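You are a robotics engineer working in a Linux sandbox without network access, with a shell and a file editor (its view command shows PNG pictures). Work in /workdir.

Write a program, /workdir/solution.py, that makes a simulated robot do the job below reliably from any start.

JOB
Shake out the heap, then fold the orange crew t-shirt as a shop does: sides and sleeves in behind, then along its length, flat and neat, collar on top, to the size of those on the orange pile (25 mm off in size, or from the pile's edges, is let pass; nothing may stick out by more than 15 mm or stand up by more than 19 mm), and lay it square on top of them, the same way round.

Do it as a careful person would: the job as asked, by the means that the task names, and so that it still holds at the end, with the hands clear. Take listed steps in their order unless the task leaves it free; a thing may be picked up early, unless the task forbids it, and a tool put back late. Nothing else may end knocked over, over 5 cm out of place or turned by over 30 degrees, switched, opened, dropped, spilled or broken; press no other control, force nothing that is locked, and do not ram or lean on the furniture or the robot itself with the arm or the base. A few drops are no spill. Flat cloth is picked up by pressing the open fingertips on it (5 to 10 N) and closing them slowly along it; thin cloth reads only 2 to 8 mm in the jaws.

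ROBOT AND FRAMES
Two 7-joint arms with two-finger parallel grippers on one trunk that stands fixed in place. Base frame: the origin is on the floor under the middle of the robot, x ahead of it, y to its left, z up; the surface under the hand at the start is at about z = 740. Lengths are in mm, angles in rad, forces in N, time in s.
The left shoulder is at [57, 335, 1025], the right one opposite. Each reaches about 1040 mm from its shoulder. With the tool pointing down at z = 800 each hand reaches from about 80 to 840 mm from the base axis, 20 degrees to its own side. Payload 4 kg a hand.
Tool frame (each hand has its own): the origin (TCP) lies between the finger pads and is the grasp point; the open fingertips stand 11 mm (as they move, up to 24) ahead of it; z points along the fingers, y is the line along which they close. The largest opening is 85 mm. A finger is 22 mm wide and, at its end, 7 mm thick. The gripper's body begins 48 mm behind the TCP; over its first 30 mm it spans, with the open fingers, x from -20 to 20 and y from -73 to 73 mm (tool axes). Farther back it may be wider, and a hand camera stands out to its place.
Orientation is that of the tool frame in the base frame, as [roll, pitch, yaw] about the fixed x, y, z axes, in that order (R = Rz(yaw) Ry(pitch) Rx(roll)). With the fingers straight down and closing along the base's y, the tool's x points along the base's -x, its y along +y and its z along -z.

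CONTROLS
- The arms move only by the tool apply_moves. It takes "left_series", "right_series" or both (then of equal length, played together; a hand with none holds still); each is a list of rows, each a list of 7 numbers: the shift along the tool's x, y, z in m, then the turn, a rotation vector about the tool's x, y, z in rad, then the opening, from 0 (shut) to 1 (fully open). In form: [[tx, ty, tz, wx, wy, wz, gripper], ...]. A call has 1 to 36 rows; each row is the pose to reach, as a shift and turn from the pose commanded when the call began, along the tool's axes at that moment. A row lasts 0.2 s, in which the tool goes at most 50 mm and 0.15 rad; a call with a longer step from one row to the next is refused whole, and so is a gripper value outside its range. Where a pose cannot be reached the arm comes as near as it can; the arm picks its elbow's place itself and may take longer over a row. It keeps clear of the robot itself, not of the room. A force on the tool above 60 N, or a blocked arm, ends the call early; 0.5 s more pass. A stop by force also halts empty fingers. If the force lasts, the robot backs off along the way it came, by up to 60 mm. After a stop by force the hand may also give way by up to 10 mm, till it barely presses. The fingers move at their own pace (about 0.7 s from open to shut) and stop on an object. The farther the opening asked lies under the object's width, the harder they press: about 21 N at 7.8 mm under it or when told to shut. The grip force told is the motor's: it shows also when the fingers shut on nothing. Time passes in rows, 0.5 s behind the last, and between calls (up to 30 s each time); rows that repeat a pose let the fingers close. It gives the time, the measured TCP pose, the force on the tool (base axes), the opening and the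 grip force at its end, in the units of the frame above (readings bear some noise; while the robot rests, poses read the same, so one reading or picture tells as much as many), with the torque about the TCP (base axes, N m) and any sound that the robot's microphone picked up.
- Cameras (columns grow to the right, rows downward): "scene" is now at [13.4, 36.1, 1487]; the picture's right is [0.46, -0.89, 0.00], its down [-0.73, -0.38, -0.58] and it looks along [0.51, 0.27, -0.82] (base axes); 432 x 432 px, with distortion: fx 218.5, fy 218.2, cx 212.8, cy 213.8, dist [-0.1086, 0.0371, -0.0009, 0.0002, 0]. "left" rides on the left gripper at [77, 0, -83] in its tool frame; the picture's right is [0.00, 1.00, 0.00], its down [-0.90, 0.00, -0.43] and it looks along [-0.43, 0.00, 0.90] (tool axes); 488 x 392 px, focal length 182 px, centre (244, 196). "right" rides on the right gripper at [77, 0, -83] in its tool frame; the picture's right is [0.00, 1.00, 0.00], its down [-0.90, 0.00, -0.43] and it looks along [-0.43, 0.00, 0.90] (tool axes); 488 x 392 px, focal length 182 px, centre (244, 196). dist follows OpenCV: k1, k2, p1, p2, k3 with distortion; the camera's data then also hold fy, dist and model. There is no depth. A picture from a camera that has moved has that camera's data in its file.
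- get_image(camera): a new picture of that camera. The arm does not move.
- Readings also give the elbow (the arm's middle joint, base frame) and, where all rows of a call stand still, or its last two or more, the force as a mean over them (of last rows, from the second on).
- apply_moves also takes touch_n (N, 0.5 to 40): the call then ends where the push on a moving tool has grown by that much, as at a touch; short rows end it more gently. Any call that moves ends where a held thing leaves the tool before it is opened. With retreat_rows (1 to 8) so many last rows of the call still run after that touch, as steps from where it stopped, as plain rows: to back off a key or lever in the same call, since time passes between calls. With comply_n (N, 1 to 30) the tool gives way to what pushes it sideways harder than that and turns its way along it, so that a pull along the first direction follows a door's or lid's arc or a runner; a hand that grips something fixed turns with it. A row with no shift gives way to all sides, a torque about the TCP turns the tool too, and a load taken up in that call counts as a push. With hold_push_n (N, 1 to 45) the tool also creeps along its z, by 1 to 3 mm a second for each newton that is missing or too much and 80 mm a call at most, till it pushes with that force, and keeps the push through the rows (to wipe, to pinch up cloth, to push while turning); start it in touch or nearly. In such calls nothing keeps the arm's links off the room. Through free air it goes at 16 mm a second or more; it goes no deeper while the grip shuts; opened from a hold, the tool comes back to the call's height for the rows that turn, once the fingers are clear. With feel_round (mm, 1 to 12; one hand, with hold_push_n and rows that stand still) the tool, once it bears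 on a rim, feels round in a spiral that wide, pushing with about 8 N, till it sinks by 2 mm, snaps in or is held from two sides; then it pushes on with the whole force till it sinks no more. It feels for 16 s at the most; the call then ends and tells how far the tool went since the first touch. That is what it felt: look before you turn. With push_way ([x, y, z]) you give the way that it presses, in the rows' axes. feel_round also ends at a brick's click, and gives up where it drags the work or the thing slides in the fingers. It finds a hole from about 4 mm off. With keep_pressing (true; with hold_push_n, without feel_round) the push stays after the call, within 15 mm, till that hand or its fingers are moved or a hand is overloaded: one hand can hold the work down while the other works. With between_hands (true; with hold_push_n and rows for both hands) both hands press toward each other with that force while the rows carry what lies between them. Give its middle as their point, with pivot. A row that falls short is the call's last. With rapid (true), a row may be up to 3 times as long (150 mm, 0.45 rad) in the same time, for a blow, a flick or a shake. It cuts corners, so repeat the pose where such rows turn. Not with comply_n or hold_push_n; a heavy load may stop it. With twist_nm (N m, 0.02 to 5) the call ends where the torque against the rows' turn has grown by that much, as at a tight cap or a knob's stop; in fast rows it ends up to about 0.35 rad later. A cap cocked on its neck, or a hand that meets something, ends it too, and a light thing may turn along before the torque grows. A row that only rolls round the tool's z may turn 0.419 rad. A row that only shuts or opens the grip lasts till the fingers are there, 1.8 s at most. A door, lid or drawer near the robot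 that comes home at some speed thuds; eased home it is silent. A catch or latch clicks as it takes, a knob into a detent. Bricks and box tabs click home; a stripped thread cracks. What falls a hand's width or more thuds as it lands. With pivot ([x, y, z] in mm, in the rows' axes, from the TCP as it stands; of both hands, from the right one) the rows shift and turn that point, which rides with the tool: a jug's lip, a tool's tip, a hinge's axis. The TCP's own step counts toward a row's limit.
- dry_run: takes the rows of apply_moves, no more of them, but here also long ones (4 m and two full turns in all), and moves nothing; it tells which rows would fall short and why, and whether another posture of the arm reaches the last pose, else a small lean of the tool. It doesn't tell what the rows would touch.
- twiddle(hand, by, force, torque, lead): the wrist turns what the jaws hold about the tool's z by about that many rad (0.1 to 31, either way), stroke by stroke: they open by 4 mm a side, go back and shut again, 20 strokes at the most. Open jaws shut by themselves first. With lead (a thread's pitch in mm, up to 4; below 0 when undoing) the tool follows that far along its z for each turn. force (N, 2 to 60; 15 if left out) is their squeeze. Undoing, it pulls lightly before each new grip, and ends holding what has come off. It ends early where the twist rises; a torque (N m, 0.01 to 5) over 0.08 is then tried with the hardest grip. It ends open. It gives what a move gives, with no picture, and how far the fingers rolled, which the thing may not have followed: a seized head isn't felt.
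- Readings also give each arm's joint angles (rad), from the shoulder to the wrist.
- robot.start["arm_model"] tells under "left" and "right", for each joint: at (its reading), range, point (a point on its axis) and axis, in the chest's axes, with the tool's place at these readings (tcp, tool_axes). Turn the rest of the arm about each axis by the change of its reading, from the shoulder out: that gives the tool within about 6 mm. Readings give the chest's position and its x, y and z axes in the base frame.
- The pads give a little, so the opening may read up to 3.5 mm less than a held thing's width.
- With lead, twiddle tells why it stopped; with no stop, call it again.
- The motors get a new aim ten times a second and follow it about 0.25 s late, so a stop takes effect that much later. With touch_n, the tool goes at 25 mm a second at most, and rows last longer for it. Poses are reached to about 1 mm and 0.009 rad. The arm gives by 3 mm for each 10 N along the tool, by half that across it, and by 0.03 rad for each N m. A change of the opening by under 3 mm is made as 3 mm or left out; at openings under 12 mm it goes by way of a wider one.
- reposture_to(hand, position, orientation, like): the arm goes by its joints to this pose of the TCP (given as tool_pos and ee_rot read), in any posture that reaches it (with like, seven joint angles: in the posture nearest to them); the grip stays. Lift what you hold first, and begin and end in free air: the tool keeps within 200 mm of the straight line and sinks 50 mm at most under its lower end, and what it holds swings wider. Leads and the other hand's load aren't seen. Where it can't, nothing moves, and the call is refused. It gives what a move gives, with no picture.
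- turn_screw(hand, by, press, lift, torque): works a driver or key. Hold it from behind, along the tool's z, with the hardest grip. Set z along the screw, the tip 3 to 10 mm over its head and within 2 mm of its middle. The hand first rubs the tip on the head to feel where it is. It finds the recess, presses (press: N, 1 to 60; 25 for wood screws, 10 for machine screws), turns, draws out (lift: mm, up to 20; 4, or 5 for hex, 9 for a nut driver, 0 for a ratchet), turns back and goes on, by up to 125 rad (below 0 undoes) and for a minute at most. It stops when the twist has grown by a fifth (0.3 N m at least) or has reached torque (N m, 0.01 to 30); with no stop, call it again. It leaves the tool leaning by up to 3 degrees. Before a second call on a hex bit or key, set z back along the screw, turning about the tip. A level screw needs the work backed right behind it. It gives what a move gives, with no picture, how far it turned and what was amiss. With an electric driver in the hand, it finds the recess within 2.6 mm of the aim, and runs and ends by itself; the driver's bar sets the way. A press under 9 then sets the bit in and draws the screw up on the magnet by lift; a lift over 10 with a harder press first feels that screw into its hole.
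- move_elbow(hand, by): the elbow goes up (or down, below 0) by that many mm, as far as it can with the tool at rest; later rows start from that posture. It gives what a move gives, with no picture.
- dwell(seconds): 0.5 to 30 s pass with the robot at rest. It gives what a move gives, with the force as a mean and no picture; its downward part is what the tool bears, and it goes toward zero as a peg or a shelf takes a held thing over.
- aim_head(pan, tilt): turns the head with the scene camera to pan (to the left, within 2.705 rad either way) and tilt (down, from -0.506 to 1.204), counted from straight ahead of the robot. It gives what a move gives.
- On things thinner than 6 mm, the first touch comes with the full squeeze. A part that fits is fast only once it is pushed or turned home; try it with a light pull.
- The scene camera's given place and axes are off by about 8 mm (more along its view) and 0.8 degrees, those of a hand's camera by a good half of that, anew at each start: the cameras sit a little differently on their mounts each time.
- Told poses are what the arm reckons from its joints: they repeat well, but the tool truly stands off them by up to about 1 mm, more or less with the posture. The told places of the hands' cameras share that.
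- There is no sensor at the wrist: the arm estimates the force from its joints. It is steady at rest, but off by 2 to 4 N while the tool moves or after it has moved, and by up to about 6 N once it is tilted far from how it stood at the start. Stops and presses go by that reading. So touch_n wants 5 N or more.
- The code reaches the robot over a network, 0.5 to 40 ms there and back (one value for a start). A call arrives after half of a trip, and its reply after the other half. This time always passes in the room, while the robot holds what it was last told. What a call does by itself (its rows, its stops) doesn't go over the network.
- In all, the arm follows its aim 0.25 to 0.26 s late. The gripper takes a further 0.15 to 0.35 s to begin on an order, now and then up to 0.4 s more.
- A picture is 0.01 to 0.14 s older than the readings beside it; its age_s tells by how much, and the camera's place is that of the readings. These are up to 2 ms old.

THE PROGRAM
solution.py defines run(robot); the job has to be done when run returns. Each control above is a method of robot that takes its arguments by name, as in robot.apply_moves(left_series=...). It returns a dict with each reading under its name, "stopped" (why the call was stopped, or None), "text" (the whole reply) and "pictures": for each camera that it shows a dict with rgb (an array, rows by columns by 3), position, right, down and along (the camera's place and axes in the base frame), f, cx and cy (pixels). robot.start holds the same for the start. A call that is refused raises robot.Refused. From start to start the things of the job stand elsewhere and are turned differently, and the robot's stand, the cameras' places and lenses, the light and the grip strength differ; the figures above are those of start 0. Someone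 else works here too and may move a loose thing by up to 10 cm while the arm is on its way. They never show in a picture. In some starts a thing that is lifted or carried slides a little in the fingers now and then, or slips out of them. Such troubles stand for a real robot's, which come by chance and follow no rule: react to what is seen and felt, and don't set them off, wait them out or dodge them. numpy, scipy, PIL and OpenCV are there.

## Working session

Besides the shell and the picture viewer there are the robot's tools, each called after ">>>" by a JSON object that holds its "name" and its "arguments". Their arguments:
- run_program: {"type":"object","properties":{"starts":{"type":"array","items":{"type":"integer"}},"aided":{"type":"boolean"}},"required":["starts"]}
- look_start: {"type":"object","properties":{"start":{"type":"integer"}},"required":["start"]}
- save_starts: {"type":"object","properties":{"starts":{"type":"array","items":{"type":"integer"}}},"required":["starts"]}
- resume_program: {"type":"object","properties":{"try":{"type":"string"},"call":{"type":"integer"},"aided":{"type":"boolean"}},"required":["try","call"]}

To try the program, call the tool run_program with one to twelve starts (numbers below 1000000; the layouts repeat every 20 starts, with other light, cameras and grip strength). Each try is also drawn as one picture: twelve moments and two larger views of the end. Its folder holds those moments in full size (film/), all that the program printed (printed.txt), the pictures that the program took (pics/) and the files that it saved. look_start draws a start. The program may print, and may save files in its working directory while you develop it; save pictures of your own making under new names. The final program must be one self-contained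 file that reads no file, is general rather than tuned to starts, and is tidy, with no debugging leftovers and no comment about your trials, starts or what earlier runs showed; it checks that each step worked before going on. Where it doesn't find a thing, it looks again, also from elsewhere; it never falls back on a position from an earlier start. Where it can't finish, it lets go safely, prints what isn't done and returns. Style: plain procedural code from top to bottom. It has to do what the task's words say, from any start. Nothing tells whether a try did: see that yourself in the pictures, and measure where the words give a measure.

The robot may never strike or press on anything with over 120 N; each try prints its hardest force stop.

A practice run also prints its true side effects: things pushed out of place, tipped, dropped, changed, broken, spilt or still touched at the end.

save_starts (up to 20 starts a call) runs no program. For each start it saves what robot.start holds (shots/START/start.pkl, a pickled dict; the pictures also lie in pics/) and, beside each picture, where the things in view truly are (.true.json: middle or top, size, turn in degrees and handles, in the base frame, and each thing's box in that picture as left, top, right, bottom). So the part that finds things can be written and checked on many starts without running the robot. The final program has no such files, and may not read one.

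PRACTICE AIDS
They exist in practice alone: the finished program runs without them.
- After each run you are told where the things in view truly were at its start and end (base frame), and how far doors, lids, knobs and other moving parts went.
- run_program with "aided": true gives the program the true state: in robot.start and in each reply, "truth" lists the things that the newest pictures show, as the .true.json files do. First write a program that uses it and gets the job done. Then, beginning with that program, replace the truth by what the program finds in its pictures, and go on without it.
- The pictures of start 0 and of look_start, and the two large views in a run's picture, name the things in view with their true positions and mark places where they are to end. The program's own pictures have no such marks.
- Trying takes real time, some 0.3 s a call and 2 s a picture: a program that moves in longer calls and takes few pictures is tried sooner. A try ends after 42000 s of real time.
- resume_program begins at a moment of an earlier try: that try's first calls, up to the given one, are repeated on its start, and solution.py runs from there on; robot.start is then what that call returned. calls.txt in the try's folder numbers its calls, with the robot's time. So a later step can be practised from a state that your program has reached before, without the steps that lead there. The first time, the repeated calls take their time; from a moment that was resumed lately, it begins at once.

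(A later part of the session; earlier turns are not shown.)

```bash
cd /workdir; cat src/e_steps.py; ls runs | tr '\n' ' '; ls tools sim
```

```text
# ---------------------------------------------------------------- handling cloth

LAYER = 2.0
PARKED = {"left": (480, 660, 1150), "right": (420, -340, 1200)}


def camera_over(hand, spot, z, yaw=None, lean=0.42):
    """The pose, with open jaws, that puts the hand's camera at a height over a spot."""
    axes = pointing(azimuth(hand, spot) if yaw is None else yaw, lean)
    return {"at": at_height(spot, z) - axes @ CAMERA_ON_HAND, "axes": axes, "open": JAWS}


def go_and_look(poses):
    """Take empty hands to poses from which to look; where an arm is in its own way, it goes by its joints."""
    try:
        move(poses, {}, speed=650.0)
    except Setback:
        for hand in poses:
            repose(hand, poses[hand])


def picture_from_above(spot):
    """The right hand's picture of what lies at a spot; always taken alike, so that the camera's errors cancel."""
    go_and_look({"left": {**in_air("left", PARKED["left"]), "open": JAWS},
                 "right": camera_over("right", np.minimum(spot - [30, 0], [760, 150]), 1230, 0.0, 0.15)})
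    return snap("right")


def look():
    """Take the empty hands up, and find the shirt with their cameras."""
    poses = {"left": camera_over("left", (345, 380), 1400, 0.0, 0.41), "right": camera_over("right", (400, 60), 1300, 0.7)}
    poses = {hand: poses[hand] for hand in HANDS if not holds(hand)}
    go_and_look(poses)
    pictures = [snap(hand) for hand in poses]
    shirt = {**shirt_in(pictures), "picture": pictures[0]}
    if shirt["area"] > 165000 and not state["head"]:
        adjust_head_camera(shirt)
    for hand in poses:
        untwist(hand)
    return shirt


def pressing(hand, spot, level, axes, width, force):
    """The pose in which fingertips that have just been set down at a level press with about a force."""
    excess = state["reply"][hand + "_wrist_force"][2] - force
    return tips_on(spot, max(level + np.clip(excess / 3.3, -3.0, 10.0), TABLE + 1.0) - 1.0, axes, width)


def press_and_shut(spots, axes, width, layers, force):
    """Set the open fingertips on the cloth, close them along it and lift a little."""
    level = TABLE + LAYER * layers - 2.5
    above = {hand: {**tips_on(spots[hand], level + 70, axes[hand], width), "open": width} for hand in spots}
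    above.update({hand: in_air(hand, PARKED[hand]) for hand in HANDS if hand not in spots and not holds(hand)})
    move(above, {}, {**{hand: tips_on(spots[hand], level, axes[hand], width) for hand in spots}, "speed": 200.0}, speed=650.0)
    down = {hand: pressing(hand, spots[hand], level, axes[hand], width / 2, force)["at"] for hand in spots}
    move({hand: {"at": down[hand] - 3 * np.cross(axes[hand][:, 1], UP), "open": 0.6 * width} for hand in spots},
         {hand: {"at": down[hand], "open": 0.0} for hand in spots})
    move({"rows": 3}, shifted(spots, 25 * UP))


def pinch(spots, axes, inward, width, layers=2, force=8.0, tilt=0.0, thickness=(1.0, JAWS)):
    """Pinch the cloth at a spot for each hand, till it has a thickness in the jaws.

    With too little a hand tries again harder and farther in, with too much more lightly.
    With a tilt, the outer finger stands lower than the inner one, and scoops up the edge.
    """
    closing = {hand: axes[hand][:, 1] * np.sign(axes[hand][:2, 1] @ (inward - spots[hand])) for hand in spots}
    axes = {hand: rotation(tilt * np.cross(closing[hand], UP)) @ axes[hand] for hand in spots}
    wanting, effort = list(spots), 0
    for attempt in range(5):
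        again = {hand: spots[hand] + 8 * max(effort, 0) * unit(inward - spots[hand]) for hand in wanting}
        log("pinch", again, width, effort)  # DEV
        press_and_shut(again, axes, min(width * 1.22 ** max(effort, 0), JAWS), layers, force + 2 * effort)
        got = {hand: state["reply"][hand + "_gripper_width"] for hand in spots}
        wanting = [hand for hand in spots if not thickness[0] < got[hand] < thickness[1]]
        if not wanting or attempt >= 2 and all(holds(hand) for hand in spots) or attempt == 4:
            break
        if any(holds(hand) for hand in wanting):
            spread_out(wanting, TABLE + LAYER * layers, width, 40)
        effort += 1 if got[wanting[0]] <= thickness[0] else -1
    if not all(holds(hand) for hand in spots):
        let_go(list(spots))
        raise Setback("the fingers closed on nothing")


def let_go(hands, away=(0.0, 0.0), width=40.0):
    """Open the jaws where they are, and take them up clear of the cloth."""
    move({hand: {"open": width} for hand in hands}, shifted(hands, at_height(away, 4)), shifted(hands, at_height(away, 100)), speed=300.0)


def spread_out(hands, level, width=52.0, rise=100):
    """Let go by opening the fingertips while they press, which draws the pinched cloth flat again."""
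    spots = {hand: fingertips(hand)[:2] for hand in hands}
    move({hand: tips_on(spots[hand], level, state[hand]["axes"]) for hand in hands}, speed=150.0)
    down = {hand: pressing(hand, spots[hand], level, state[hand]["axes"], width / 2, 6.0) for hand in hands}
    move(down, {hand: {"open": width} for hand in hands}, {hand: {"at": down[hand]["at"] + rise * UP} for hand in hands}, speed=300.0)


def shake(hands, times):
    carry(hands, *[shifted(hands, -110 * UP), shifted(hands, 0 * UP)] * times, {"rows": 2}, speed=600.0)


def abreast(middle, z, span, bearing):
    """Both hands in the air, span apart, across a bearing."""
    poses = {hand: in_air(hand, at_height(middle + SIDE[hand] * span / 2 * heading(bearing + np.pi / 2), z + 20), bearing + state["yaws"][hand])
             for hand in HANDS}
    return {hand: {**pose, "at": pose["at"] - 20 * UP - tips_ahead(5) * pose["axes"][:, 2]} for hand, pose in poses.items()}


def fingertips(hand):
    return state[hand]["at"] + tips_ahead(5) * state[hand]["axes"][:, 2]


def hands_apart():
    return distance(fingertips("left"), fingertips("right"))


# ---------------------------------------------------------------- shaking out

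HANGING_HEIGHT = 1545.0
# For each hand: where it lets the shirt hang, the way it then draws it, and where the other hand waits.
DRAWING = {"left": ((590, 100), 1.6, (480, -260)), "right": ((450, 255), -0.42, (520, 640))}


def take_lowest_point(hand):
    """Hang and shake the shirt from one hand, trail it onto the table, and pinch its end with the other.

    Gives the length of cloth between the hands.
    """
    other = OTHER[hand]
    spot, bearing, aside = DRAWING[hand]
    spot, way = np.array(spot, float), heading(bearing)
    legs = [shifted([hand], 80 * UP), {hand: in_air(hand, at_height(spot, 1150)), other: in_air(other, at_height(aside, 1080))}]
    if holds(other):
        legs += [{other: {"open": JAWS}}]
    carry([hand], *legs, {hand: in_air(hand, at_height(spot, HANGING_HEIGHT))}, speed=600.0)
    for arm in HANDS:
        untwist(arm)
    shake([hand], 2)
    picture = snap("scene")
    across = heading(angle_of(spot - picture["position"][:2]) + np.pi / 2)
    length = np.clip(HANGING_HEIGHT - hanging_in(picture, state[hand]["at"], across)["outline"][:, 1].min(), 380, 740)
    log("hang", hand, length)  # DEV
    for again in (False, True):
        trail = [{hand: in_air(hand, at_height(spot + gone * way, TABLE + length - sunk))} for gone, sunk in ((50, 5), (200, 80), (420, 175))]
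        trail[-1][other] = camera_over(other, spot + 185 * way - 110 * heading(azimuth(other, spot)), 1140)
        back = [{other: in_air(other, at_height(aside, 1080))}, {hand: in_air(hand, at_height(spot, TABLE + length + 150)), "rows": 7}]
        carry([hand], *back * again, *trail, {}, speed=400.0)
        tip = tip_of(shirt_in([snap(other)])["outline"], -way, 18)
        trailing = distance(tip, fingertips(hand)[:2])
        length = fingertips(hand)[2] - TABLE + 0.65 * trailing
        log("trail", trailing, length)  # DEV
        if trailing > 130:
            break
        length -= 70
    if not within_reach(other, tip) or trailing < 100:
        raise Setback("the end of the shirt is out of reach")
    axes = table_axes(other, tip, bearing)
    if other == "left":  # turned about, so that its wrist has room to turn with the shirt later
        move({other: {"axes": pointing(1.2)}}, speed=650.0)
        axes = table_axes(other, tip, bearing - 0.25) @ rotation(np.pi * UP)
    state["yaws"][other] = np.pi / 2 if other == "left" else 0.0
    pinch({other: tip}, {other: axes}, tip + 100 * way, 50.0)
    return length


def raise_between(slack, taut):
    """Lift the shirt between both hands, stretch it from a slack span till it pulls, and shake it.

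    Gives the span, and how far the shirt hangs down.
    """
    middle, z = np.array([540.0, 340.0]), 1430.0
    carry(HANDS, shifted(HANDS, 70 * UP), abreast(middle, 1130, min(slack, hands_apart() + 100), 0.0),
          abreast(middle, z, slack, 0.0), {}, speed=550.0)
    pulled = send(waypoints([abreast(middle, z, taut, 0.0)], 50.0), touch_n=6.0)
    span = hands_apart() - 14 * bool(pulled)
    log("span", slack, taut, span)  # DEV
    wide, low = abreast(middle, z, span, 0.0), abreast(middle, z - 110, span, 0.0)
    carry(HANDS, wide, low, wide, low, wide, {"rows": 2}, speed=600.0)
    return span, z - hanging_in(snap("scene"), at_height(middle, z), np.array([0.0, 1.0]))["outline"][:, 1].min()


def lay_down(span, depth):
    """Lower the hanging shirt till it touches and draw it out flat, turning so that its collar comes near.

    The left hand lets go; the right one holds on, just above the pile's height.
    """
    anchor, reach = np.array([376.0, 595.0]), min(depth, 430)
    course = [(-50, depth + 35, -0.2), (-35, depth - 10, -0.24), (55, depth - 40, -0.43),
              (0.5 * reach, 0.55 * depth, -0.66), (reach - 110, 125, -0.68), (reach, 62, -0.68)]
    legs = [abreast(anchor + gone * heading(bearing) - 138 * heading(bearing + np.pi / 2), TABLE + height, span, bearing)
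            for gone, height, bearing in course]
    corner = legs[-1]["left"]["at"][:2] + tips_ahead(5) * legs[-1]["left"]["axes"][:2, 2]
    legs[-1]["left"] = tips_on(corner, TABLE + 25, table_axes("left", corner, state["yaws"]["left"] - 0.68))
    carry(HANDS, {**legs[0], "rows": 7}, {"rows": 2})
    peek("lay")  # DEV
    carry(HANDS, *legs[1:-1], {**legs[-1], "speed": 250.0}, speed=350.0)
    spread_out(["left"], TABLE + 5)


def lay_from_far_ends(hand):
    """From a hold at any point, find far ends of the shirt by hanging it, and lay it out between two of them."""
    for _ in range(3):
        length = take_lowest_point(hand)
        hand = OTHER[hand]
        if length > 560:
            break
    span, depth = raise_between(min(length - 60, 650), min(length + 110, 720))
    log("depth", depth)  # DEV
    lay_down(span, np.clip(depth, 300, 620))


def take_with(hand, spot, inward):
    other = OTHER[hand]
    move({other: in_air(other, PARKED[other]), hand: in_air(hand, at_height(spot, 1000))}, speed=650.0)
    pinch({hand: spot}, {hand: table_axes(hand, spot, angle_of(spot - inward))}, inward, 50.0, layers=3)
    state["yaws"][hand] = 0.0


def take_anywhere(shirt, bearing=None):
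    """Pinch the outline where it lies toward a bearing, or else where it sticks out farthest."""
    rim = np.array([point for point in shirt["outline"] if any(within_reach(hand, point) for hand in HANDS)])
    if not len(rim):
        raise Setback("the shirt is out of reach")
    rays = rim - shirt["middle"]
    lengths = np.linalg.norm(rays, axis=1)
    best = np.argmax(lengths if bearing is None else rays @ heading(bearing) / lengths)
    spot = tip_of(rim[np.linalg.norm(rim - rim[best], axis=1) < 60], unit(rays[best]), 20)
    take_with("right" if distance(spot, SHOULDER["right"][:2]) < 880 else "left", spot, shirt["middle"])


def lies_on_diagonal(shirt, fit):
    """Whether the shirt lies flat and face down, but for one corner of the hem that is folded over its back."""
    if fit["score"] < 850 or fit["ink"] > 300 or abs(wrapped(fit["angle"] - np.pi / 2 - 0.08)) > 0.25 or not holds("right"):
        return False
    crease = edge_line(unplaced(fit, shirt["outline"]), -1, (120, 380))
    log("crease", crease, np.polyval(crease, 247), unplaced(fit, fingertips("right")[:2]))  # DEV
    return abs(np.polyval(crease, 247)) < 45 and abs(crease[0] + 1.0) < 0.27


def shake_out():
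    """Open the shirt out until it lies on its diagonal; gives it and the pattern's place."""
    while True:
        held = [hand for hand in HANDS if holds(hand)]
        if held:
            lay_from_far_ends(held[0])
        shirt = look()
        fit = fit_pattern(shirt)
        log_fit(fit, shirt)  # DEV
        if lies_on_diagonal(shirt, fit) or held and MOCK:
            return shirt, fit
        check_time()
        if not holds("right"):
            state["tries"] += 1
            take_anywhere(shirt, None if shirt["area"] < 100000 else np.pi + 0.9 * (-1) ** state["tries"])
002_start1 003_start0 004_start1 004_start10 004_start12 004_start13 004_start16 004_start17 004_start2 004_start3 004_start5 004_start6 004_start7 004_start9 005_start100 005_start101 005_start102 005_start103 005_start104 005_start105 005_start106 005_start107 005_start108 005_start109 005_start110 005_start111 006_start108 007_start108 009_start100 009_start101 009_start102 009_start103 010_start112 010_start113 010_start114 010_start115 010_start116 010_start117 010_start118 010_start119 010_start120 010_start121 010_start122 010_start123 011_start124 011_start125 011_start126 011_start127 011_start128 011_start129 011_start130 011_start131 011_start132 011_start133 011_start134 011_start135 012_start136 012_start137 012_start138 012_start139 012_start140 012_start141 012_start142 012_start143 012_start144 012_start145 012_start146 012_start147 013_start148 013_start149 013_start150 013_start151 013_start152 013_start153 013_start154 013_start155 013_start156 013_start157 013_start158 013_start159 014_start160 014_start161 014_start162 014_start163 014_start164 014_start165 014_start166 014_start167 014_start168 014_start169 014_start170 014_start171 015_start172 015_start173 015_start174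 015_start175 015_start176 015_start177 015_start178 015_start179 015_start180 015_start181 015_start182 015_start183 016_start184 016_start185 016_start186 016_start187 016_start188 016_start189 016_start190 016_start191 016_start195 016_start196 016_start197 016_start198 sim:
cloth.py
gen.py
heaps
jit.py
kern.py
kin.py
mock.py
pins.py

tools:
clr.py
corner.py
crop.py
ed.py
endv.py
ff.py
flap.py
flaps.py
grip.py
hmap.py
lenfold.py
looks.py
overlay.py
sheet.py
sides.py
stage.py
t1.py
t2.py
t3.py
t4.py
t5.py
tops.py
vz.py
zoom.py
```

```bash
cd /workdir; cat tools/overlay.py; cat tools/lenfold.py; ls runs/016_start189 runs/016_start189/film runs/016_start189/pics; N=6 python3 tools/overlay.py ov runs/016_start{187,188,191,195,184,185,189,190,196,197,198}
```

```text
"""overlay.py NAME DIRS : packet on the table (mirrored, about the grips) beside the end state on the pile"""
import sys,glob,re,os; sys.path[:0]=['/workdir/tools']
import numpy as np, cv2, vz
from stage import pics
cols=[]
for d in sys.argv[2:]:
    L=open(d+'/log.txt').read().split('\n')
    i=[k for k,l in enumerate(L) if ' packet ' in l]
    if not i: continue
    i=i[-1]
    p=[l for l in L[i:] if ' pinch ' in l][0]
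    l,r=[np.array(eval(x),float) for x in re.search(r'left=\[(.*?)\] right=\[(.*?)\]',p).groups()]
    a=float(re.search(r'angle=(\S+)',[x for x in L if ' FIT ' in x][-1]).group(1))-np.pi/2
    P=pics(d)
    f0=[f for f,w,_ in P if 'picture_from_above<lift' in w][-1]
    f1=[f for f,w,_ in P if re.search("overhang|bumps_on|finale",w) and f.endswith("right.png")]
    if not f1: continue
    f1=f1[-1]
    ox,oy,b=map(float,re.findall(r'pile \{origin=\[([-\d.]+),([-\d.]+)\] angle=([-\d.]+)','\n'.join(L))[-1])
    U,V=np.meshgrid(np.arange(230,-230,-1.4),np.arange(200,-200,-1.4),indexing='ij')
    def view(f,o,a,z,flip):
        u=(-U-160) if flip else U
        X=o[0]+np.cos(a)*u-np.sin(a)*V; Y=o[1]+np.sin(a)*u+np.cos(a)*V
        pic=vz.load(f); uv=np.nan_to_num(vz.project(pic,np.stack([X,Y,np.full_like(X,z)],-1)),nan=-9).astype(np.float32)
        im=cv2.remap(pic['rgb'],uv[...,0],uv[...,1],cv2.INTER_CUBIC)
        cv2.rectangle(im,(int((200-137)/1.4),int((230-176)/1.4)),(int((200+137)/1.4),int((230+176)/1.4)),(0,255,255),1)
        im[::5,im.shape[1]//2]=(0,0,255)
        return im
    A=view(f0,(l+r)/2,a,756,True); B=view(f1,(ox,oy),b,803,False)
    cv2.putText(A,d[-3:],(5,14),0,.5,(255,255,255))
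    cols.append(np.vstack([A,B]))
n=int(os.environ.get('N',6))
while len(cols)%n and len(cols)>n: cols.append(cols[0]*0)
vz.save(np.vstack([np.hstack(cols[i:i+n]) for i in range(0,len(cols),n)]),sys.argv[1])
"""lenfold.py NAME IDX DIRS: scene picture (ortho) during the length fold"""
import sys,re,os; sys.path[:0]=['/workdir/tools']
import numpy as np, cv2, vz
from stage import pics
ims=[]; idx=int(sys.argv[2])
for d in sys.argv[3:]:
    L=open(d+'/log.txt').read().split('\n')
    t=[float(l.split()[0]) for l in L if ' strip ' in l]
    if len(t)<2: continue
    f=[f for f,w,l in pics(d) if f.endswith('scene.png') and t[0]<float(l.split()[0])<t[1]]
    f=f[idx]; p=vz.load(f)
    im=cv2.resize(p['rgb'][235:425,130:300],None,fx=2,fy=2,interpolation=cv2.INTER_CUBIC) if os.environ.get('RAW') else vz.ortho(p,760,200,1000 if idx==0 else 700,0,460,1.4,True).copy()
    cv2.putText(im,f.split('start')[-1].replace('/pics',''),(30,26),0,.5,(255,255,255)); ims.append(im)
c=int(os.environ.get('N',6))
while len(ims)%c: ims.append(ims[0]*0)
vz.save(np.vstack([np.hstack(ims[i:i+c]) for i in range(0,len(ims),c)]),sys.argv[1])
runs/016_start189:
arms.json
calls.txt
film
film.png
log.txt
pics
printed.txt
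solution.py

runs/016_start189/film:
00_0s.png
01_18s.png
02_38s.png
03_51s.png
04_62s.png
05_68s.png
06_87s.png
07_99s.png
08_110s.png
09_133s.png
10_158s.png
11_184s.png

runs/016_start189/pics:
000_left.json
000_left.png
000_right.json
000_right.png
000_scene.json
000_scene.png
005_right.json
005_right.png
007_right.json
007_right.png
009_left.json
009_left.png
010_right.json
010_right.png
020_scene.json
020_scene.png
022_left.json
022_left.png
032_scene.json
032_scene.png
034_scene.json
034_scene.png
041_left.json
041_left.png
042_scene.json
042_scene.png
050_scene.json
050_scene.png
051_scene.json
051_scene.png
053_scene.json
053_scene.png
058_left.json
058_left.png
059_right.json
059_right.png
064_scene.json
064_scene.png
066_scene.json
066_scene.png
068_scene.json
068_scene.png
073_left.json
073_left.png
074_right.json
074_right.png
079_scene.json
079_scene.png
081_scene.json
081_scene.png
086_right.json
086_right.png
088_right.json
088_right.png
096_scene.json
096_scene.png
102_right.json
102_right.png
104_right.json
104_right.png
112_right.json
112_right.png
114_right.json
114_right.png
122_right.json
122_right.png
124_right.json
124_right.png
126_right.json
126_right.png
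128_left.json
128_left.png
```

View /workdir/view/ov.png

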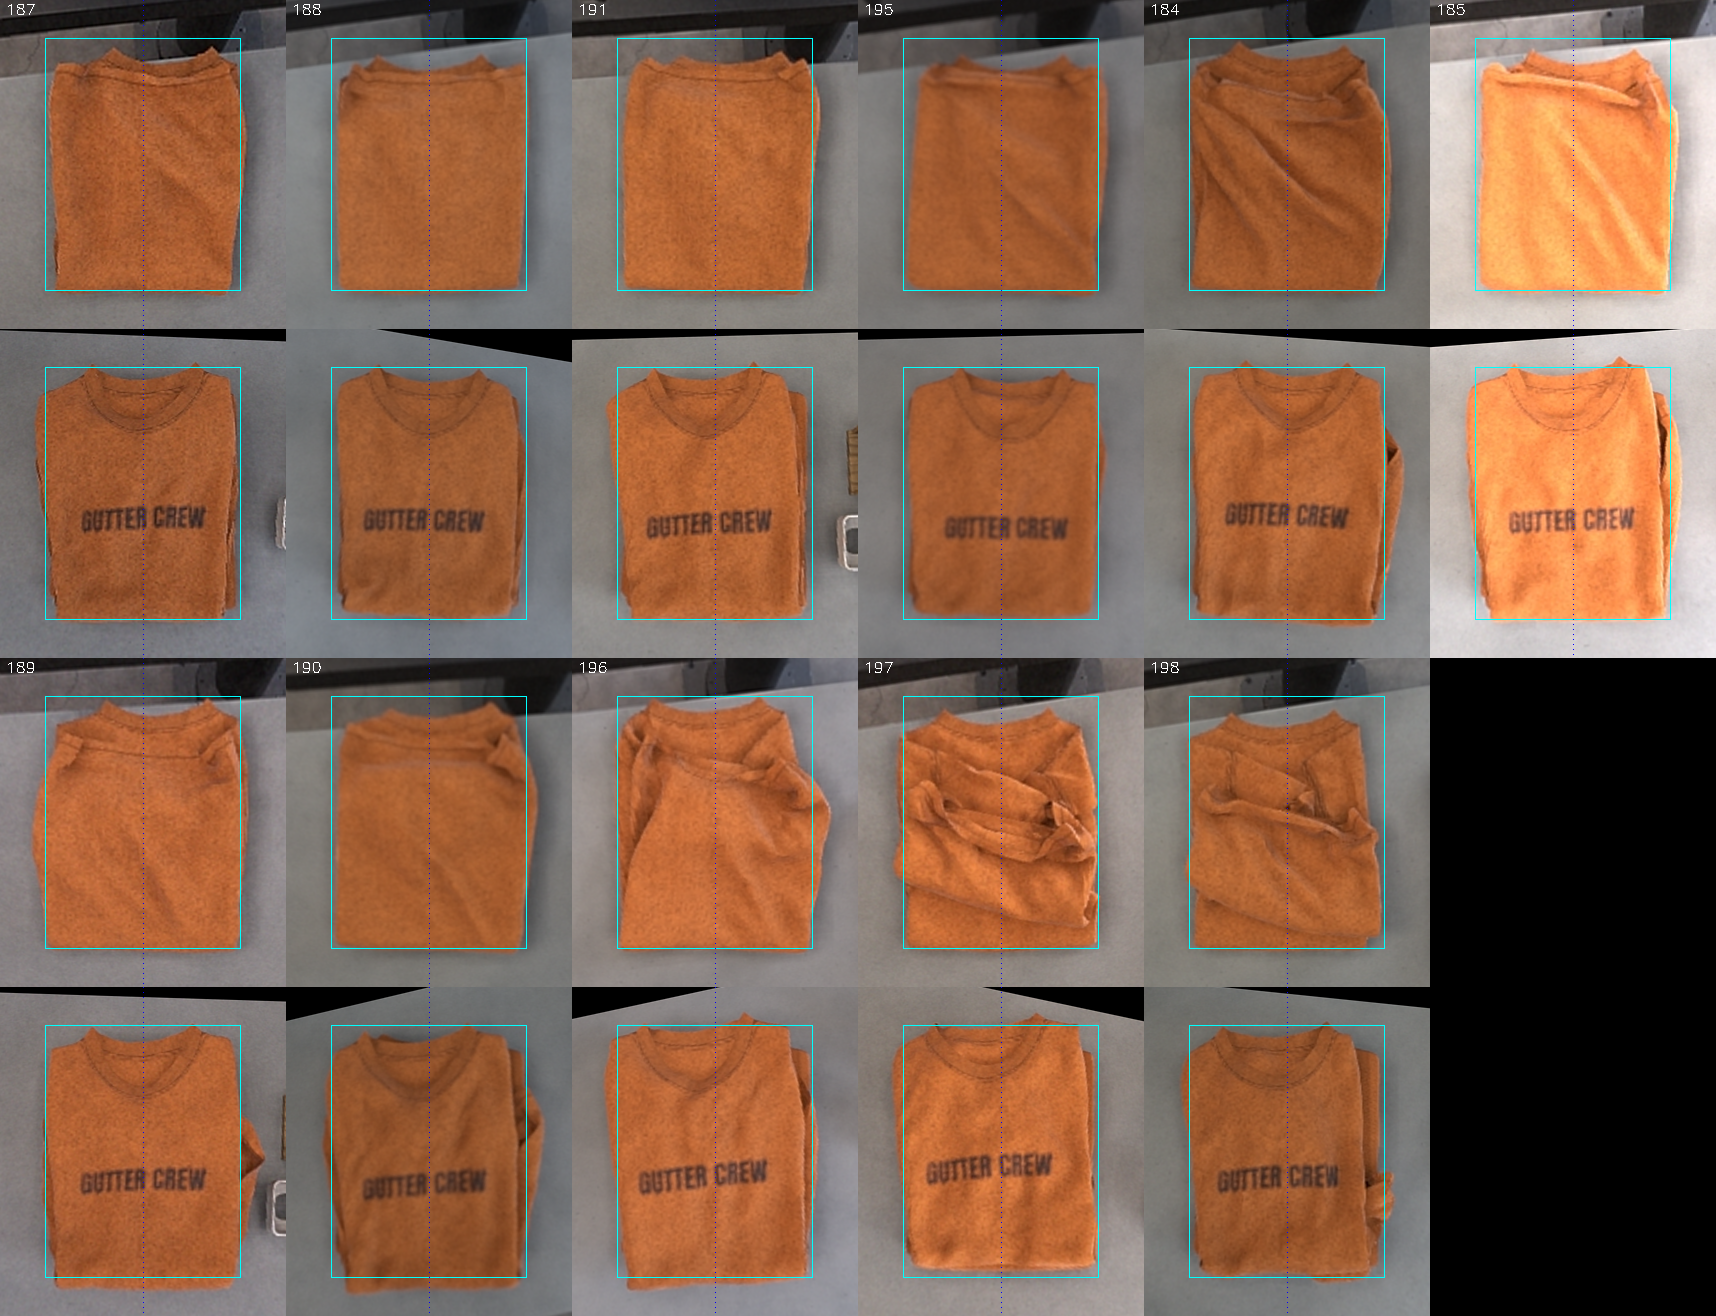

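```bash
cd /workdir; for s in 187 188 191 195 184 185 189 190 196 197 198 186; do echo "== $s"; awk '/ hem /{p=1} p&&/ packet /{print; exit} p' runs/016_start$s/log.txt | grep -vE "pic |follow" | sed -E 's/ q\[[^]]*\]//g; s/ lag[0-9]+//g; s/ t[0-9]+$//' | cut -c1-190 | grep -vE "picture_from|let_go|pile " ; done
```

```text
== 187
103.7 hem 4.69 [-67,156] 339
103.7 pinch {left=[894,358] right=[913,183]} 76 0
107.5   . press_and_shut<pinch 9 | l [889,360,762] F[0, 2, -1] w76.4 | r [905,175,760] F[-1, 2, -1] w76.4 
109.1   . press_and_shut<pinch 2 | l [886,358,770] F[-1, 0, 5] w8.4 | r [900,172,764] F[-2, 4, 1] w3.4 
111.2   . press_and_shut<pinch 4 | l [885,361,792] F[0, -1, 1] w6.8 | r [899,171,789] F[-2, 4, 0] w3.4 
114.9   . swing_over<fold_over 12 | l [285,260,804] F[0, -4, 0] w6.5 | r [311,67,804] F[1, 5, 0] w3.0 
114.9 short {left=-16 right=-16} 0.00 [-16,-16,-16,-15,-16,-17,-17,-16,-16,-15]
118.5   . swing_over<fold_over 12 | l [317,263,804] F[0, -4, 0] w4.9 | r [340,70,804] F[2, 3, 0] w3.0 
118.5 short {left=13 right=13} 0.00 [14,13,11,10,9,10,11,12,12,13]
120.7   . swing_over<fold_over 8 | l [292,261,804] F[0, -1, 0] w4.9 | r [315,68,804] F[1, 2, 0] w3.0 
120.7 short {left=8 right=5.55} 0.00 [11,10,6.33,2.73,1.31,3.98,5.39,6.23,6.19,5.60]
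123.6   . swing_over<fold_over 7 | l [276,259,804] F[0, 2, 0] w4.9 | r [305,66,802] F[2, 1, 0] w3.0 
123.6 short {left=1.16 right=2.81} 0.00 [3.15,2.30,-0.68,-2.98,-4.22,-1.43,0.23,1.22,1.81,4.28]
124.3   . fold_over<fold_length 1 | l [276,259,797] F[0, 0, 1] w4.9 | r [305,66,795] F[1, 1, 0] w3.0 
134.5 strip [[-105,-109,-117,-121,-124,-123,-116],[141,141,140,144,145,148,147]] 334 683
134.5 packet [-118,127] {left=337 right=337} 346
== 188
99.6 hem 3.37 [-111,117] 339
99.6 pinch {left=[895,351] right=[922,177]} 76 0
104.0   . press_and_shut<pinch 9 | l [892,354,763] F[0, 2, -1] w75.2 | r [911,169,761] F[1, 2, 4] w76.4 
106.2   . press_and_shut<pinch 2 | l [889,354,768] F[0, 2, 4] w2.7 | r [904,166,764] F[0, 1, 5] w6.3 
108.3   . press_and_shut<pinch 4 | l [889,354,793] F[1, 3, 1] w2.3 | r [905,165,788] F[-1, 1, 1] w6.3 
112.3   . swing_over<fold_over 10 | l [295,278,804] F[0, 1, 0] w2.3 | r [313,88,804] F[0, 2, 1] w6.1 
112.3 short {left=3.97 right=-0.27} 0.00 [3.81,3.65,3.64,4.66,4.45,3.85,3.22,2.10,1.09,-1.11]
113.0   . fold_over<fold_length 1 | l [295,278,797] F[0, 2, 0] w2.3 | r [312,88,797] F[1, 1, 2] w6.1 
120.0 strip [[-125,-129,-131,-133,-135,-136,-137],[125,127,127,128,127,128,126]] 340 667
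120.0 packet [-122,128] {left=341 right=343} 325
== 191
93.9 hem 7.21 [-105,121] 345
93.9 pinch {left=[888,353] right=[899,177]} 76 0
97.7   . press_and_shut<pinch 9 | l [883,355,761] F[1, 2, 5] w75.2 | r [890,170,761] F[-4, -1, -1] w75.2 
99.4   . press_and_shut<pinch 2 | l [879,354,768] F[0, 2, 2] w2.3 | r [884,165,765] F[-2, -2, 0] w15.6 
101.1   . press_and_shut<pinch 4 | l [879,356,790] F[-1, 2, 0] w2.3 | r [884,166,787] F[-2, 0, -2] w4.8 
104.7   . swing_over<fold_over 11 | l [273,309,802] F[1, 2, 0] w2.3 | r [295,117,803] F[0, 2, 0] w4.8 
104.7 short {left=10 right=7.29} 0.00 [12,10,7.89,7.07,6.62,5.68,5.82,6.28,6.82,8]
107.0   . swing_over<fold_over 8 | l [255,308,802] F[2, 0, 1] w2.3 | r [281,116,803] F[-1, 1, -1] w4.8 
107.0 short {left=2.43 right=3.92} 0.00 [3.35,2.38,1.83,2.12,1.77,1.41,0.95,2.12,3.48,4.93]
107.8   . fold_over<fold_length 1 | l [256,308,794] F[0, 1, 1] w2.3 | r [281,116,795] F[-1, 2, 0] w4.8 
115.6 strip [[-111,-114,-117,-120,-123,-129,-127],[142,142,142,144,145,144,139]] 340 680
115.6 packet [-123,130] {left=344 right=341} 337
== 195
94.1 hem 1.74 [-110,107] 338
94.1 pinch {left=[898,353] right=[926,179]} 76 0
97.9   . press_and_shut<pinch 9 | l [892,359,761] F[1, 0, 3] w76.6 | r [915,172,760] F[-2, -1, -1] w76.3 
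100.4   . press_and_shut<pinch 2 | l [889,357,768] F[-2, -2, 6] w3.8 | r [909,170,764] F[-4, 0, 3] w8.4 
102.6   . press_and_shut<pinch 4 | l [888,360,789] F[-1, -1, 1] w3.8 | r [910,168,786] F[-3, -2, -2] w8.0 
106.7   . swing_over<fold_over 11 | l [285,277,801] F[1, 0, 1] w3.1 | r [316,80,801] F[-2, 2, -2] w7.3 
106.7 short {left=-0.89 right=-0.69} 0.00 [-2.18,-0.60,-0.82,-1.59,-2.98,-2.51,-3.81,-3.61,-0.94,1.35]
107.6   . fold_over<fold_length 1 | l [284,277,793] F[0, 0, 1] w3.1 | r [316,80,795] F[-4, 2, 0] w7.3 
114.8 strip [[-130,-131,-138,-139,-143,-144,-142],[133,132,131,128,126,123,120]] 335 665
114.8 packet [-125,139] {left=339 right=338} 327
== 184
92.8 hem -2.22 [-118,123] 331
92.8 pinch {left=[892,360] right=[922,182]} 76 0
97.2   . press_and_shut<pinch 9 | l [888,364,761] F[-1, 1, 1] w75.7 | r [910,174,761] F[1, -2, 3] w73.3 
99.5   . press_and_shut<pinch 2 | l [885,362,769] F[-2, 0, 3] w3.9 | r [903,171,762] F[1, 0, 4] w34.1 
101.6   . press_and_shut<pinch 4 | l [884,364,791] F[-1, 0, -2] w3.9 | r [904,170,787] F[0, 0, -1] w6.8 
105.9   . swing_over<fold_over 11 | l [290,269,801] F[0, -2, 1] w3.9 | r [322,71,805] F[0, 2, 0] w6.5 
105.9 short {left=-7.69 right=-16} 0.00 [-10,-6.91,-7.73,-10,-12,-14,-14,-15,-15,-16]
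109.8   . swing_over<fold_over 12 | l [304,271,800] F[0, -1, 2] w3.9 | r [350,76,802] F[0, 1, 0] w6.5 
109.8 short {left=5.20 right=4.06} 0.00 [4.80,4.96,4.69,5.54,5.41,2.89,2.74,3.20,4.08,4.49]
110.5   . fold_over<fold_length 1 | l [304,271,794] F[-1, -2, 2] w3.9 | r [351,76,795] F[0, 1, 0] w6.5 
118.1 strip [[-149,-154,-157,-158,-157,-153,-135],[115,114,116,119,119,122,123]] 324 669
118.1 packet [-129,134] {left=325 right=325} 344
== 185
103.7 hem -5.45 [-119,116] 336
103.7 pinch {left=[924,373] right=[922,196]} 76 0
108.4   . press_and_shut<pinch 9 | l [917,378,760] F[1, 1, -2] w76.5 | r [911,187,761] F[-2, 1, 3] w76.5 
110.4   . press_and_shut<pinch 2 | l [914,378,765] F[-1, 0, 1] w2.1 | r [904,185,764] F[-4, 2, 4] w4.8 
112.6   . press_and_shut<pinch 4 | l [913,378,789] F[-1, 4, -1] w2.1 | r [904,184,788] F[-3, 1, 0] w4.5 
117.1   . swing_over<fold_over 11 | l [291,319,801] F[-1, 0, -1] w2.1 | r [333,124,802] F[-1, 0, -2] w4.5 
117.1 short {left=1.20 right=-0.67} 0.00 [-0.18,1.50,1.94,-0.33,-3.42,-4.05,-3.06,-2.84,-1.23,nan]
117.9   . fold_over<fold_length 1 | l [292,319,794] F[1, 0, -1] w2.1 | r [333,125,796] F[-1, 0, -1] w4.5 
125.5 strip [[-130,-134,-135,-139,-141,-140,-130],[130,131,129,127,128,128,128]] 339 676
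125.5 packet [-127,133] {left=339 right=341} 336
== 189
98.7 hem 5.59 [-128,115] 323
98.7 pinch {left=[900,344] right=[907,161]} 76 0
102.5   . press_and_shut<pinch 9 | l [893,346,761] F[0, 4, 1] w78.0 | r [895,156,761] F[-2, 2, 1] w76.3 
105.4   . press_and_shut<pinch 2 | l [890,345,767] F[-2, 2, 5] w3.1 | r [890,152,764] F[-2, 3, 3] w4.8 
106.7   . press_and_shut<pinch 4 | l [889,346,788] F[-1, 1, 1] w3.1 | r [888,152,786] F[-2, 4, 0] w4.8 
109.9   . swing_over<fold_over 10 | l [322,326,801] F[0, 0, 2] w3.1 | r [339,127,805] F[-2, -2, 0] w4.3 
109.9 short {left=-4.58 right=1.68} 0.00 [-2.85,-4.47,-6.36,-7.68,-6.93,-5.75,-4.51,-2.40,nan,nan]
110.7   . fold_over<fold_length 1 | l [321,326,795] F[0, 1, 1] w3.1 | r [340,128,798] F[-2, -1, 1] w4.3 
118.2 strip [[-128,-129,-132,-136,-136,-137,-131],[143,148,160,162,158,149,131]] 325 677
118.2 packet [-138,132] {left=330 right=326} 349
== 190
91.9 hem 3.37 [-110,126] 335
91.9 pinch {left=[876,371] right=[890,195]} 76 0
96.7   . press_and_shut<pinch 9 | l [869,371,762] F[0, 3, 4] w75.6 | r [880,191,762] F[-1, 0, 2] w76.0 
98.6   . press_and_shut<pinch 2 | l [866,370,768] F[0, 2, 4] w3.1 | r [873,187,766] F[-1, 1, 5] w5.7 
100.7   . press_and_shut<pinch 4 | l [866,370,792] F[-1, 1, 0] w2.3 | r [874,186,787] F[0, 1, 0] w4.4 
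104.6   . swing_over<fold_over 10 | l [280,323,802] F[1, -1, 1] w2.3 | r [302,132,803] F[0, 2, 0] w4.0 
104.6 short {left=1.16 right=3.26} 0.00 [0.75,1.44,1.06,0.13,-1.03,-1.23,-0.93,0.68,4.69,nan]
105.4   . fold_over<fold_length 1 | l [279,324,796] F[1, 0, 2] w2.3 | r [301,132,796] F[-2, 1, 0] w4.0 
112.3 strip [[-128,-133,-137,-142,-146,-143,-127],[131,132,131,131,131,129,129]] 334 683
112.3 packet [-125,135] {left=337 right=335} 347
== 196
106.3 hem -1.38 [-101,128] 323
106.3 pinch {left=[915,318] right=[940,144]} 76 0
110.3   . press_and_shut<pinch 9 | l [908,318,762] F[1, 0, 0] w76.4 | r [932,137,762] F[1, 0, 0] w77.6 
112.5   . press_and_shut<pinch 2 | l [904,317,768] F[-1, -2, 2] w4.5 | r [925,134,766] F[-1, 0, 3] w4.8 
114.4   . press_and_shut<pinch 4 | l [904,318,791] F[0, 1, 1] w3.9 | r [925,134,788] F[0, 1, 0] w3.9 
117.5   . swing_over<fold_over 10 | l [335,244,804] F[1, -2, 0] w3.9 | r [360,53,803] F[1, 2, -1] w3.9 
117.5 short {left=-3.82 right=-22} 0.00 [-0.57,-3.85,-9,-13,-17,-19,-20,-21,-22,-22]
120.6   . swing_over<fold_over 12 | l [342,245,804] F[2, -1, 0] w3.9 | r [401,58,803] F[3, 1, 1] w3.9 
120.6 short {left=11 right=-0.86} 0.00 [13,11,6.52,2.58,0.33,-2.56,-2.66,-1.25,-1.18,nan]
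122.4   . swing_over<fold_over 6 | l [324,242,805] F[4, -2, 0] w3.9 | r [402,58,803] F[0, 2, 1] w3.9 
122.4 short {left=2.51 right=-1.59} 0.00 [5.42,3.15,-1.30,-4.51,-5.22,-5.82,-6.24,-3.69,-3.15,nan]
123.2   . fold_over<fold_length 1 | l [323,242,797] F[2, -3, 0] w3.9 | r [401,59,796] F[1, 2, 1] w3.9 
130.2 strip [[-135,-145,-150,-159,-159,-136,-110],[130,129,132,134,136,135,136]] 320 674
130.2 packet [-126,138] {left=326 right=322} 351
== 197
92.3 hem -1.50 [-115,122] 327
92.3 pinch {left=[904,352] right=[933,177]} 76 0
96.4   . press_and_shut<pinch 9 | l [897,356,761] F[-3, 0, 3] w76.3 | r [923,166,761] F[-3, 3, 1] w76.0 
99.2   . press_and_shut<pinch 2 | l [895,354,769] F[-1, 0, 2] w3.6 | r [916,165,765] F[-4, 4, 3] w5.6 stopped in row 2 (left hand): the held thing left the tool; the commanded pose is now th
99.9   . press_and_shut<pinch 1 | l [895,354,769] F[-2, 0, 5] w3.6 | r [918,166,764] F[-6, 2, 5] w5.6 
101.2   . press_and_shut<pinch 4 | l [894,354,790] F[2, 0, 1] w3.6 | r [918,166,786] F[-2, 4, 0] w5.3 
104.5   . swing_over<fold_over 10 | l [307,257,802] F[0, -5, 1] w3.6 | r [343,67,803] F[0, 4, 2] w5.3 
104.5 short {left=-16 right=-31} 0.00 [-13,-16,-19,-22,-22,-24,-27,-30,-31,-31]
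107.7   . swing_over<fold_over 12 | l [337,262,803] F[1, -4, 1] w3.2 | r [402,77,803] F[-1, 1, 2] w5.3 
107.7 short {left=-10 right=-18} 0.00 [-11,-9,-10,-11,-11,-12,-13,-15,nan,nan]
111.0   . swing_over<fold_over 12 | l [357,266,802] F[1, -3, 0] w3.2 | r [436,82,802] F[0, 2, 2] w5.3 
111.0 short {left=-11 right=-17} 0.00 [-12,-10,-10,-11,-11,-12,-13,-15,nan,nan]
114.2   . swing_over<fold_over 12 | l [376,269,802] F[2, -3, 0] w3.2 | r [468,88,802] F[-1, 0, 3] w5.3 
114.2 short {left=-12 right=-16} 0.00 [-13,-12,-11,-11,-11,-12,-13,nan,nan,nan]
114.9   . fold_over<fold_length 1 | l [377,269,795] F[1, -3, 1] w3.2 | r [468,87,795] F[-2, 1, 4] w5.3 
122.5 strip [[-138,-140,-137,-137,-133,-133,-123],[127,127,146,138,140,143,142]] 331 667
122.5 packet [-140,125] {left=333 right=335} 333
== 198
107.4 hem -4.90 [-81,135] 338
107.4 pinch {left=[910,344] right=[935,170]} 76 0
111.9   . press_and_shut<pinch 9 | l [904,346,762] F[1, 1, 3] w76.0 | r [923,159,761] F[0, 0, 5] w75.2 
114.1   . press_and_shut<pinch 2 | l [900,344,769] F[0, -1, 5] w4.0 | r [915,157,764] F[-1, 0, 5] w4.7 
116.7   . press_and_shut<pinch 4 | l [900,347,790] F[-1, 0, 0] w4.0 | r [916,155,785] F[0, -1, 1] w3.2 
120.2   . swing_over<fold_over 12 | l [288,223,803] F[0, -4, 1] w3.6 | r [326,33,804] F[0, 3, 1] w3.2 
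120.2 short {left=-24 right=-27} 0.00 [-26,-24,-24,-24,-25,-26,-27,-28,-27,-27]
123.3   . swing_over<fold_over 12 | l [335,231,802] F[-1, -2, 2] w3.2 | r [377,40,803] F[-1, 0, 1] w3.2 
123.3 short {left=-17 right=-15} 0.00 [-21,-17,-15,-16,-16,-15,-16,-16,-16,-14]
126.6   . swing_over<fold_over 12 | l [367,237,803] F[0, 0, 0] w3.2 | r [405,44,803] F[0, -2, 2] w3.2 
126.6 short {left=-1.43 right=-14} 0.00 [-5.62,-0.51,-1.61,-3.44,-5.35,-6.48,-9,-12,-12,nan]
129.7   . swing_over<fold_over 12 | l [370,237,802] F[0, 1, 0] w3.2 | r [433,48,803] F[0, 0, 1] w3.2 
129.7 short {left=-7.14 right=-5.48} 0.00 [-10,-6.11,-6.23,-6.45,-4.48,-3.14,-3.30,-5.05,-5.25,nan]
130.4   . fold_over<fold_length 1 | l [370,237,795] F[-1, -1, 2] w3.2 | r [432,49,796] F[-1, -1, 1] w3.2 
137.9 strip [[-137,-134,-134,-132,-117,-112,-109],[122,121,135,128,129,130,133]] 342 677
137.9 packet [-138,121] {left=342 right=344} 333
== 186
102.3 hem -6.00 [-89,110] 327
102.3 pinch {left=[920,339] right=[929,163]} 76 0
106.9   . press_and_shut<pinch 9 | l [913,341,762] F[-2, 4, 2] w75.2 | r [917,157,762] F[-1, -1, 3] w75.2 
108.4   . press_and_shut<pinch 2 | l [909,342,766] F[-1, 2, 3] w1.6 | r [910,156,764] F[-2, 1, 4] w2.4 
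110.5   . press_and_shut<pinch 4 | l [910,342,789] F[-2, 2, 1] w1.6 | r [911,154,787] F[0, 1, 1] w2.4 
114.6   . swing_over<fold_over 10 | l [327,340,803] F[-1, 0, 0] w1.2 | r [318,146,804] F[0, 2, -1] w2.4 
114.6 short {left=11 right=17} 0.00 [12,11,10,10,13,14,15,15,nan,nan]
116.1   . swing_over<fold_over 8 | l [452,338,832] F[-1, 2, 1] w0.0 | r [442,145,832] F[0, 0, -1] w2.4 stopped in row 3 (left hand): the held thing left the tool; the commanded pose is now t
116.1 SETBACK a move was stopped: stopped in row 3 (left hand): the held thing left the tool; the commanded pose is now the measured one
120.2   . look<fold_length 7 | l [307,379,1293] F[0, 3, 2] w85.2 | r [371,36,1193] F[-1, 2, 0] w85.2 
120.2 strip [[-127,-128,-128,-128,-132,-132,-126],[128,133,130,130,132,132,132]] 305 683
120.2 SETBACK a fold did not give the size that it should
123.5   . clear_hands<run 4 | l [480,660,1150] F[0, 2, 0] w85.2 | r [419,-340,1200] F[0, 3, -1] w85.2 
```

```bash
cd /workdir; N=6 python3 tools/overlay.py ov runs/015_start*; for d in runs/015_start*; do echo "== $d"; awk '/ hem /{p=1} p&&/ packet /{print; exit} p' $d/log.txt | grep -E " (hem|short|packet) " | cut -c1-60 | tr '\n' ';'; echo; done; grep -n "VARIANT" old/b015/*.py | cut -c1-220
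```

```text
== runs/015_start172

== runs/015_start173

== runs/015_start174

== runs/015_start175

== runs/015_start176

== runs/015_start177

== runs/015_start178

== runs/015_start179

== runs/015_start180

== runs/015_start181

== runs/015_start182

== runs/015_start183

old/b015/f_fold.py:91:    return state["pile"]["size"][1] + np.interp(up, [0, 320, 620], [VARIANT["taper"], -16, -16])
old/b015/f_fold.py:145:                     {hand: spot - aside for hand, spot in held_places().items()}, {"left": 58, "right": 54}, ending, 12, VARIANT["rise"])
old/b015/f_fold.py:150:    return rotation(at_height(pitch * heading(bearing - np.pi / 2), 0)) @ pointing(bearing - SIDE[hand] * 1.52, VARIANT["lean"])
old/b015/f_fold.py:172:    across = {hand: np.mean(sides) + SIDE[hand] * (pile["size"][1] / 2 - 6 - VARIANT["inset"]) for hand in HANDS}
old/b015/z_dev.py:8:VARIANT = dict(inset=(42, 56, 70)[K % 3], lean=(0.35, 0.5, 0.65)[K % 3], rise=(400, 28)[K // 3 % 2], taper=(-30, -55)[K // 6])
```

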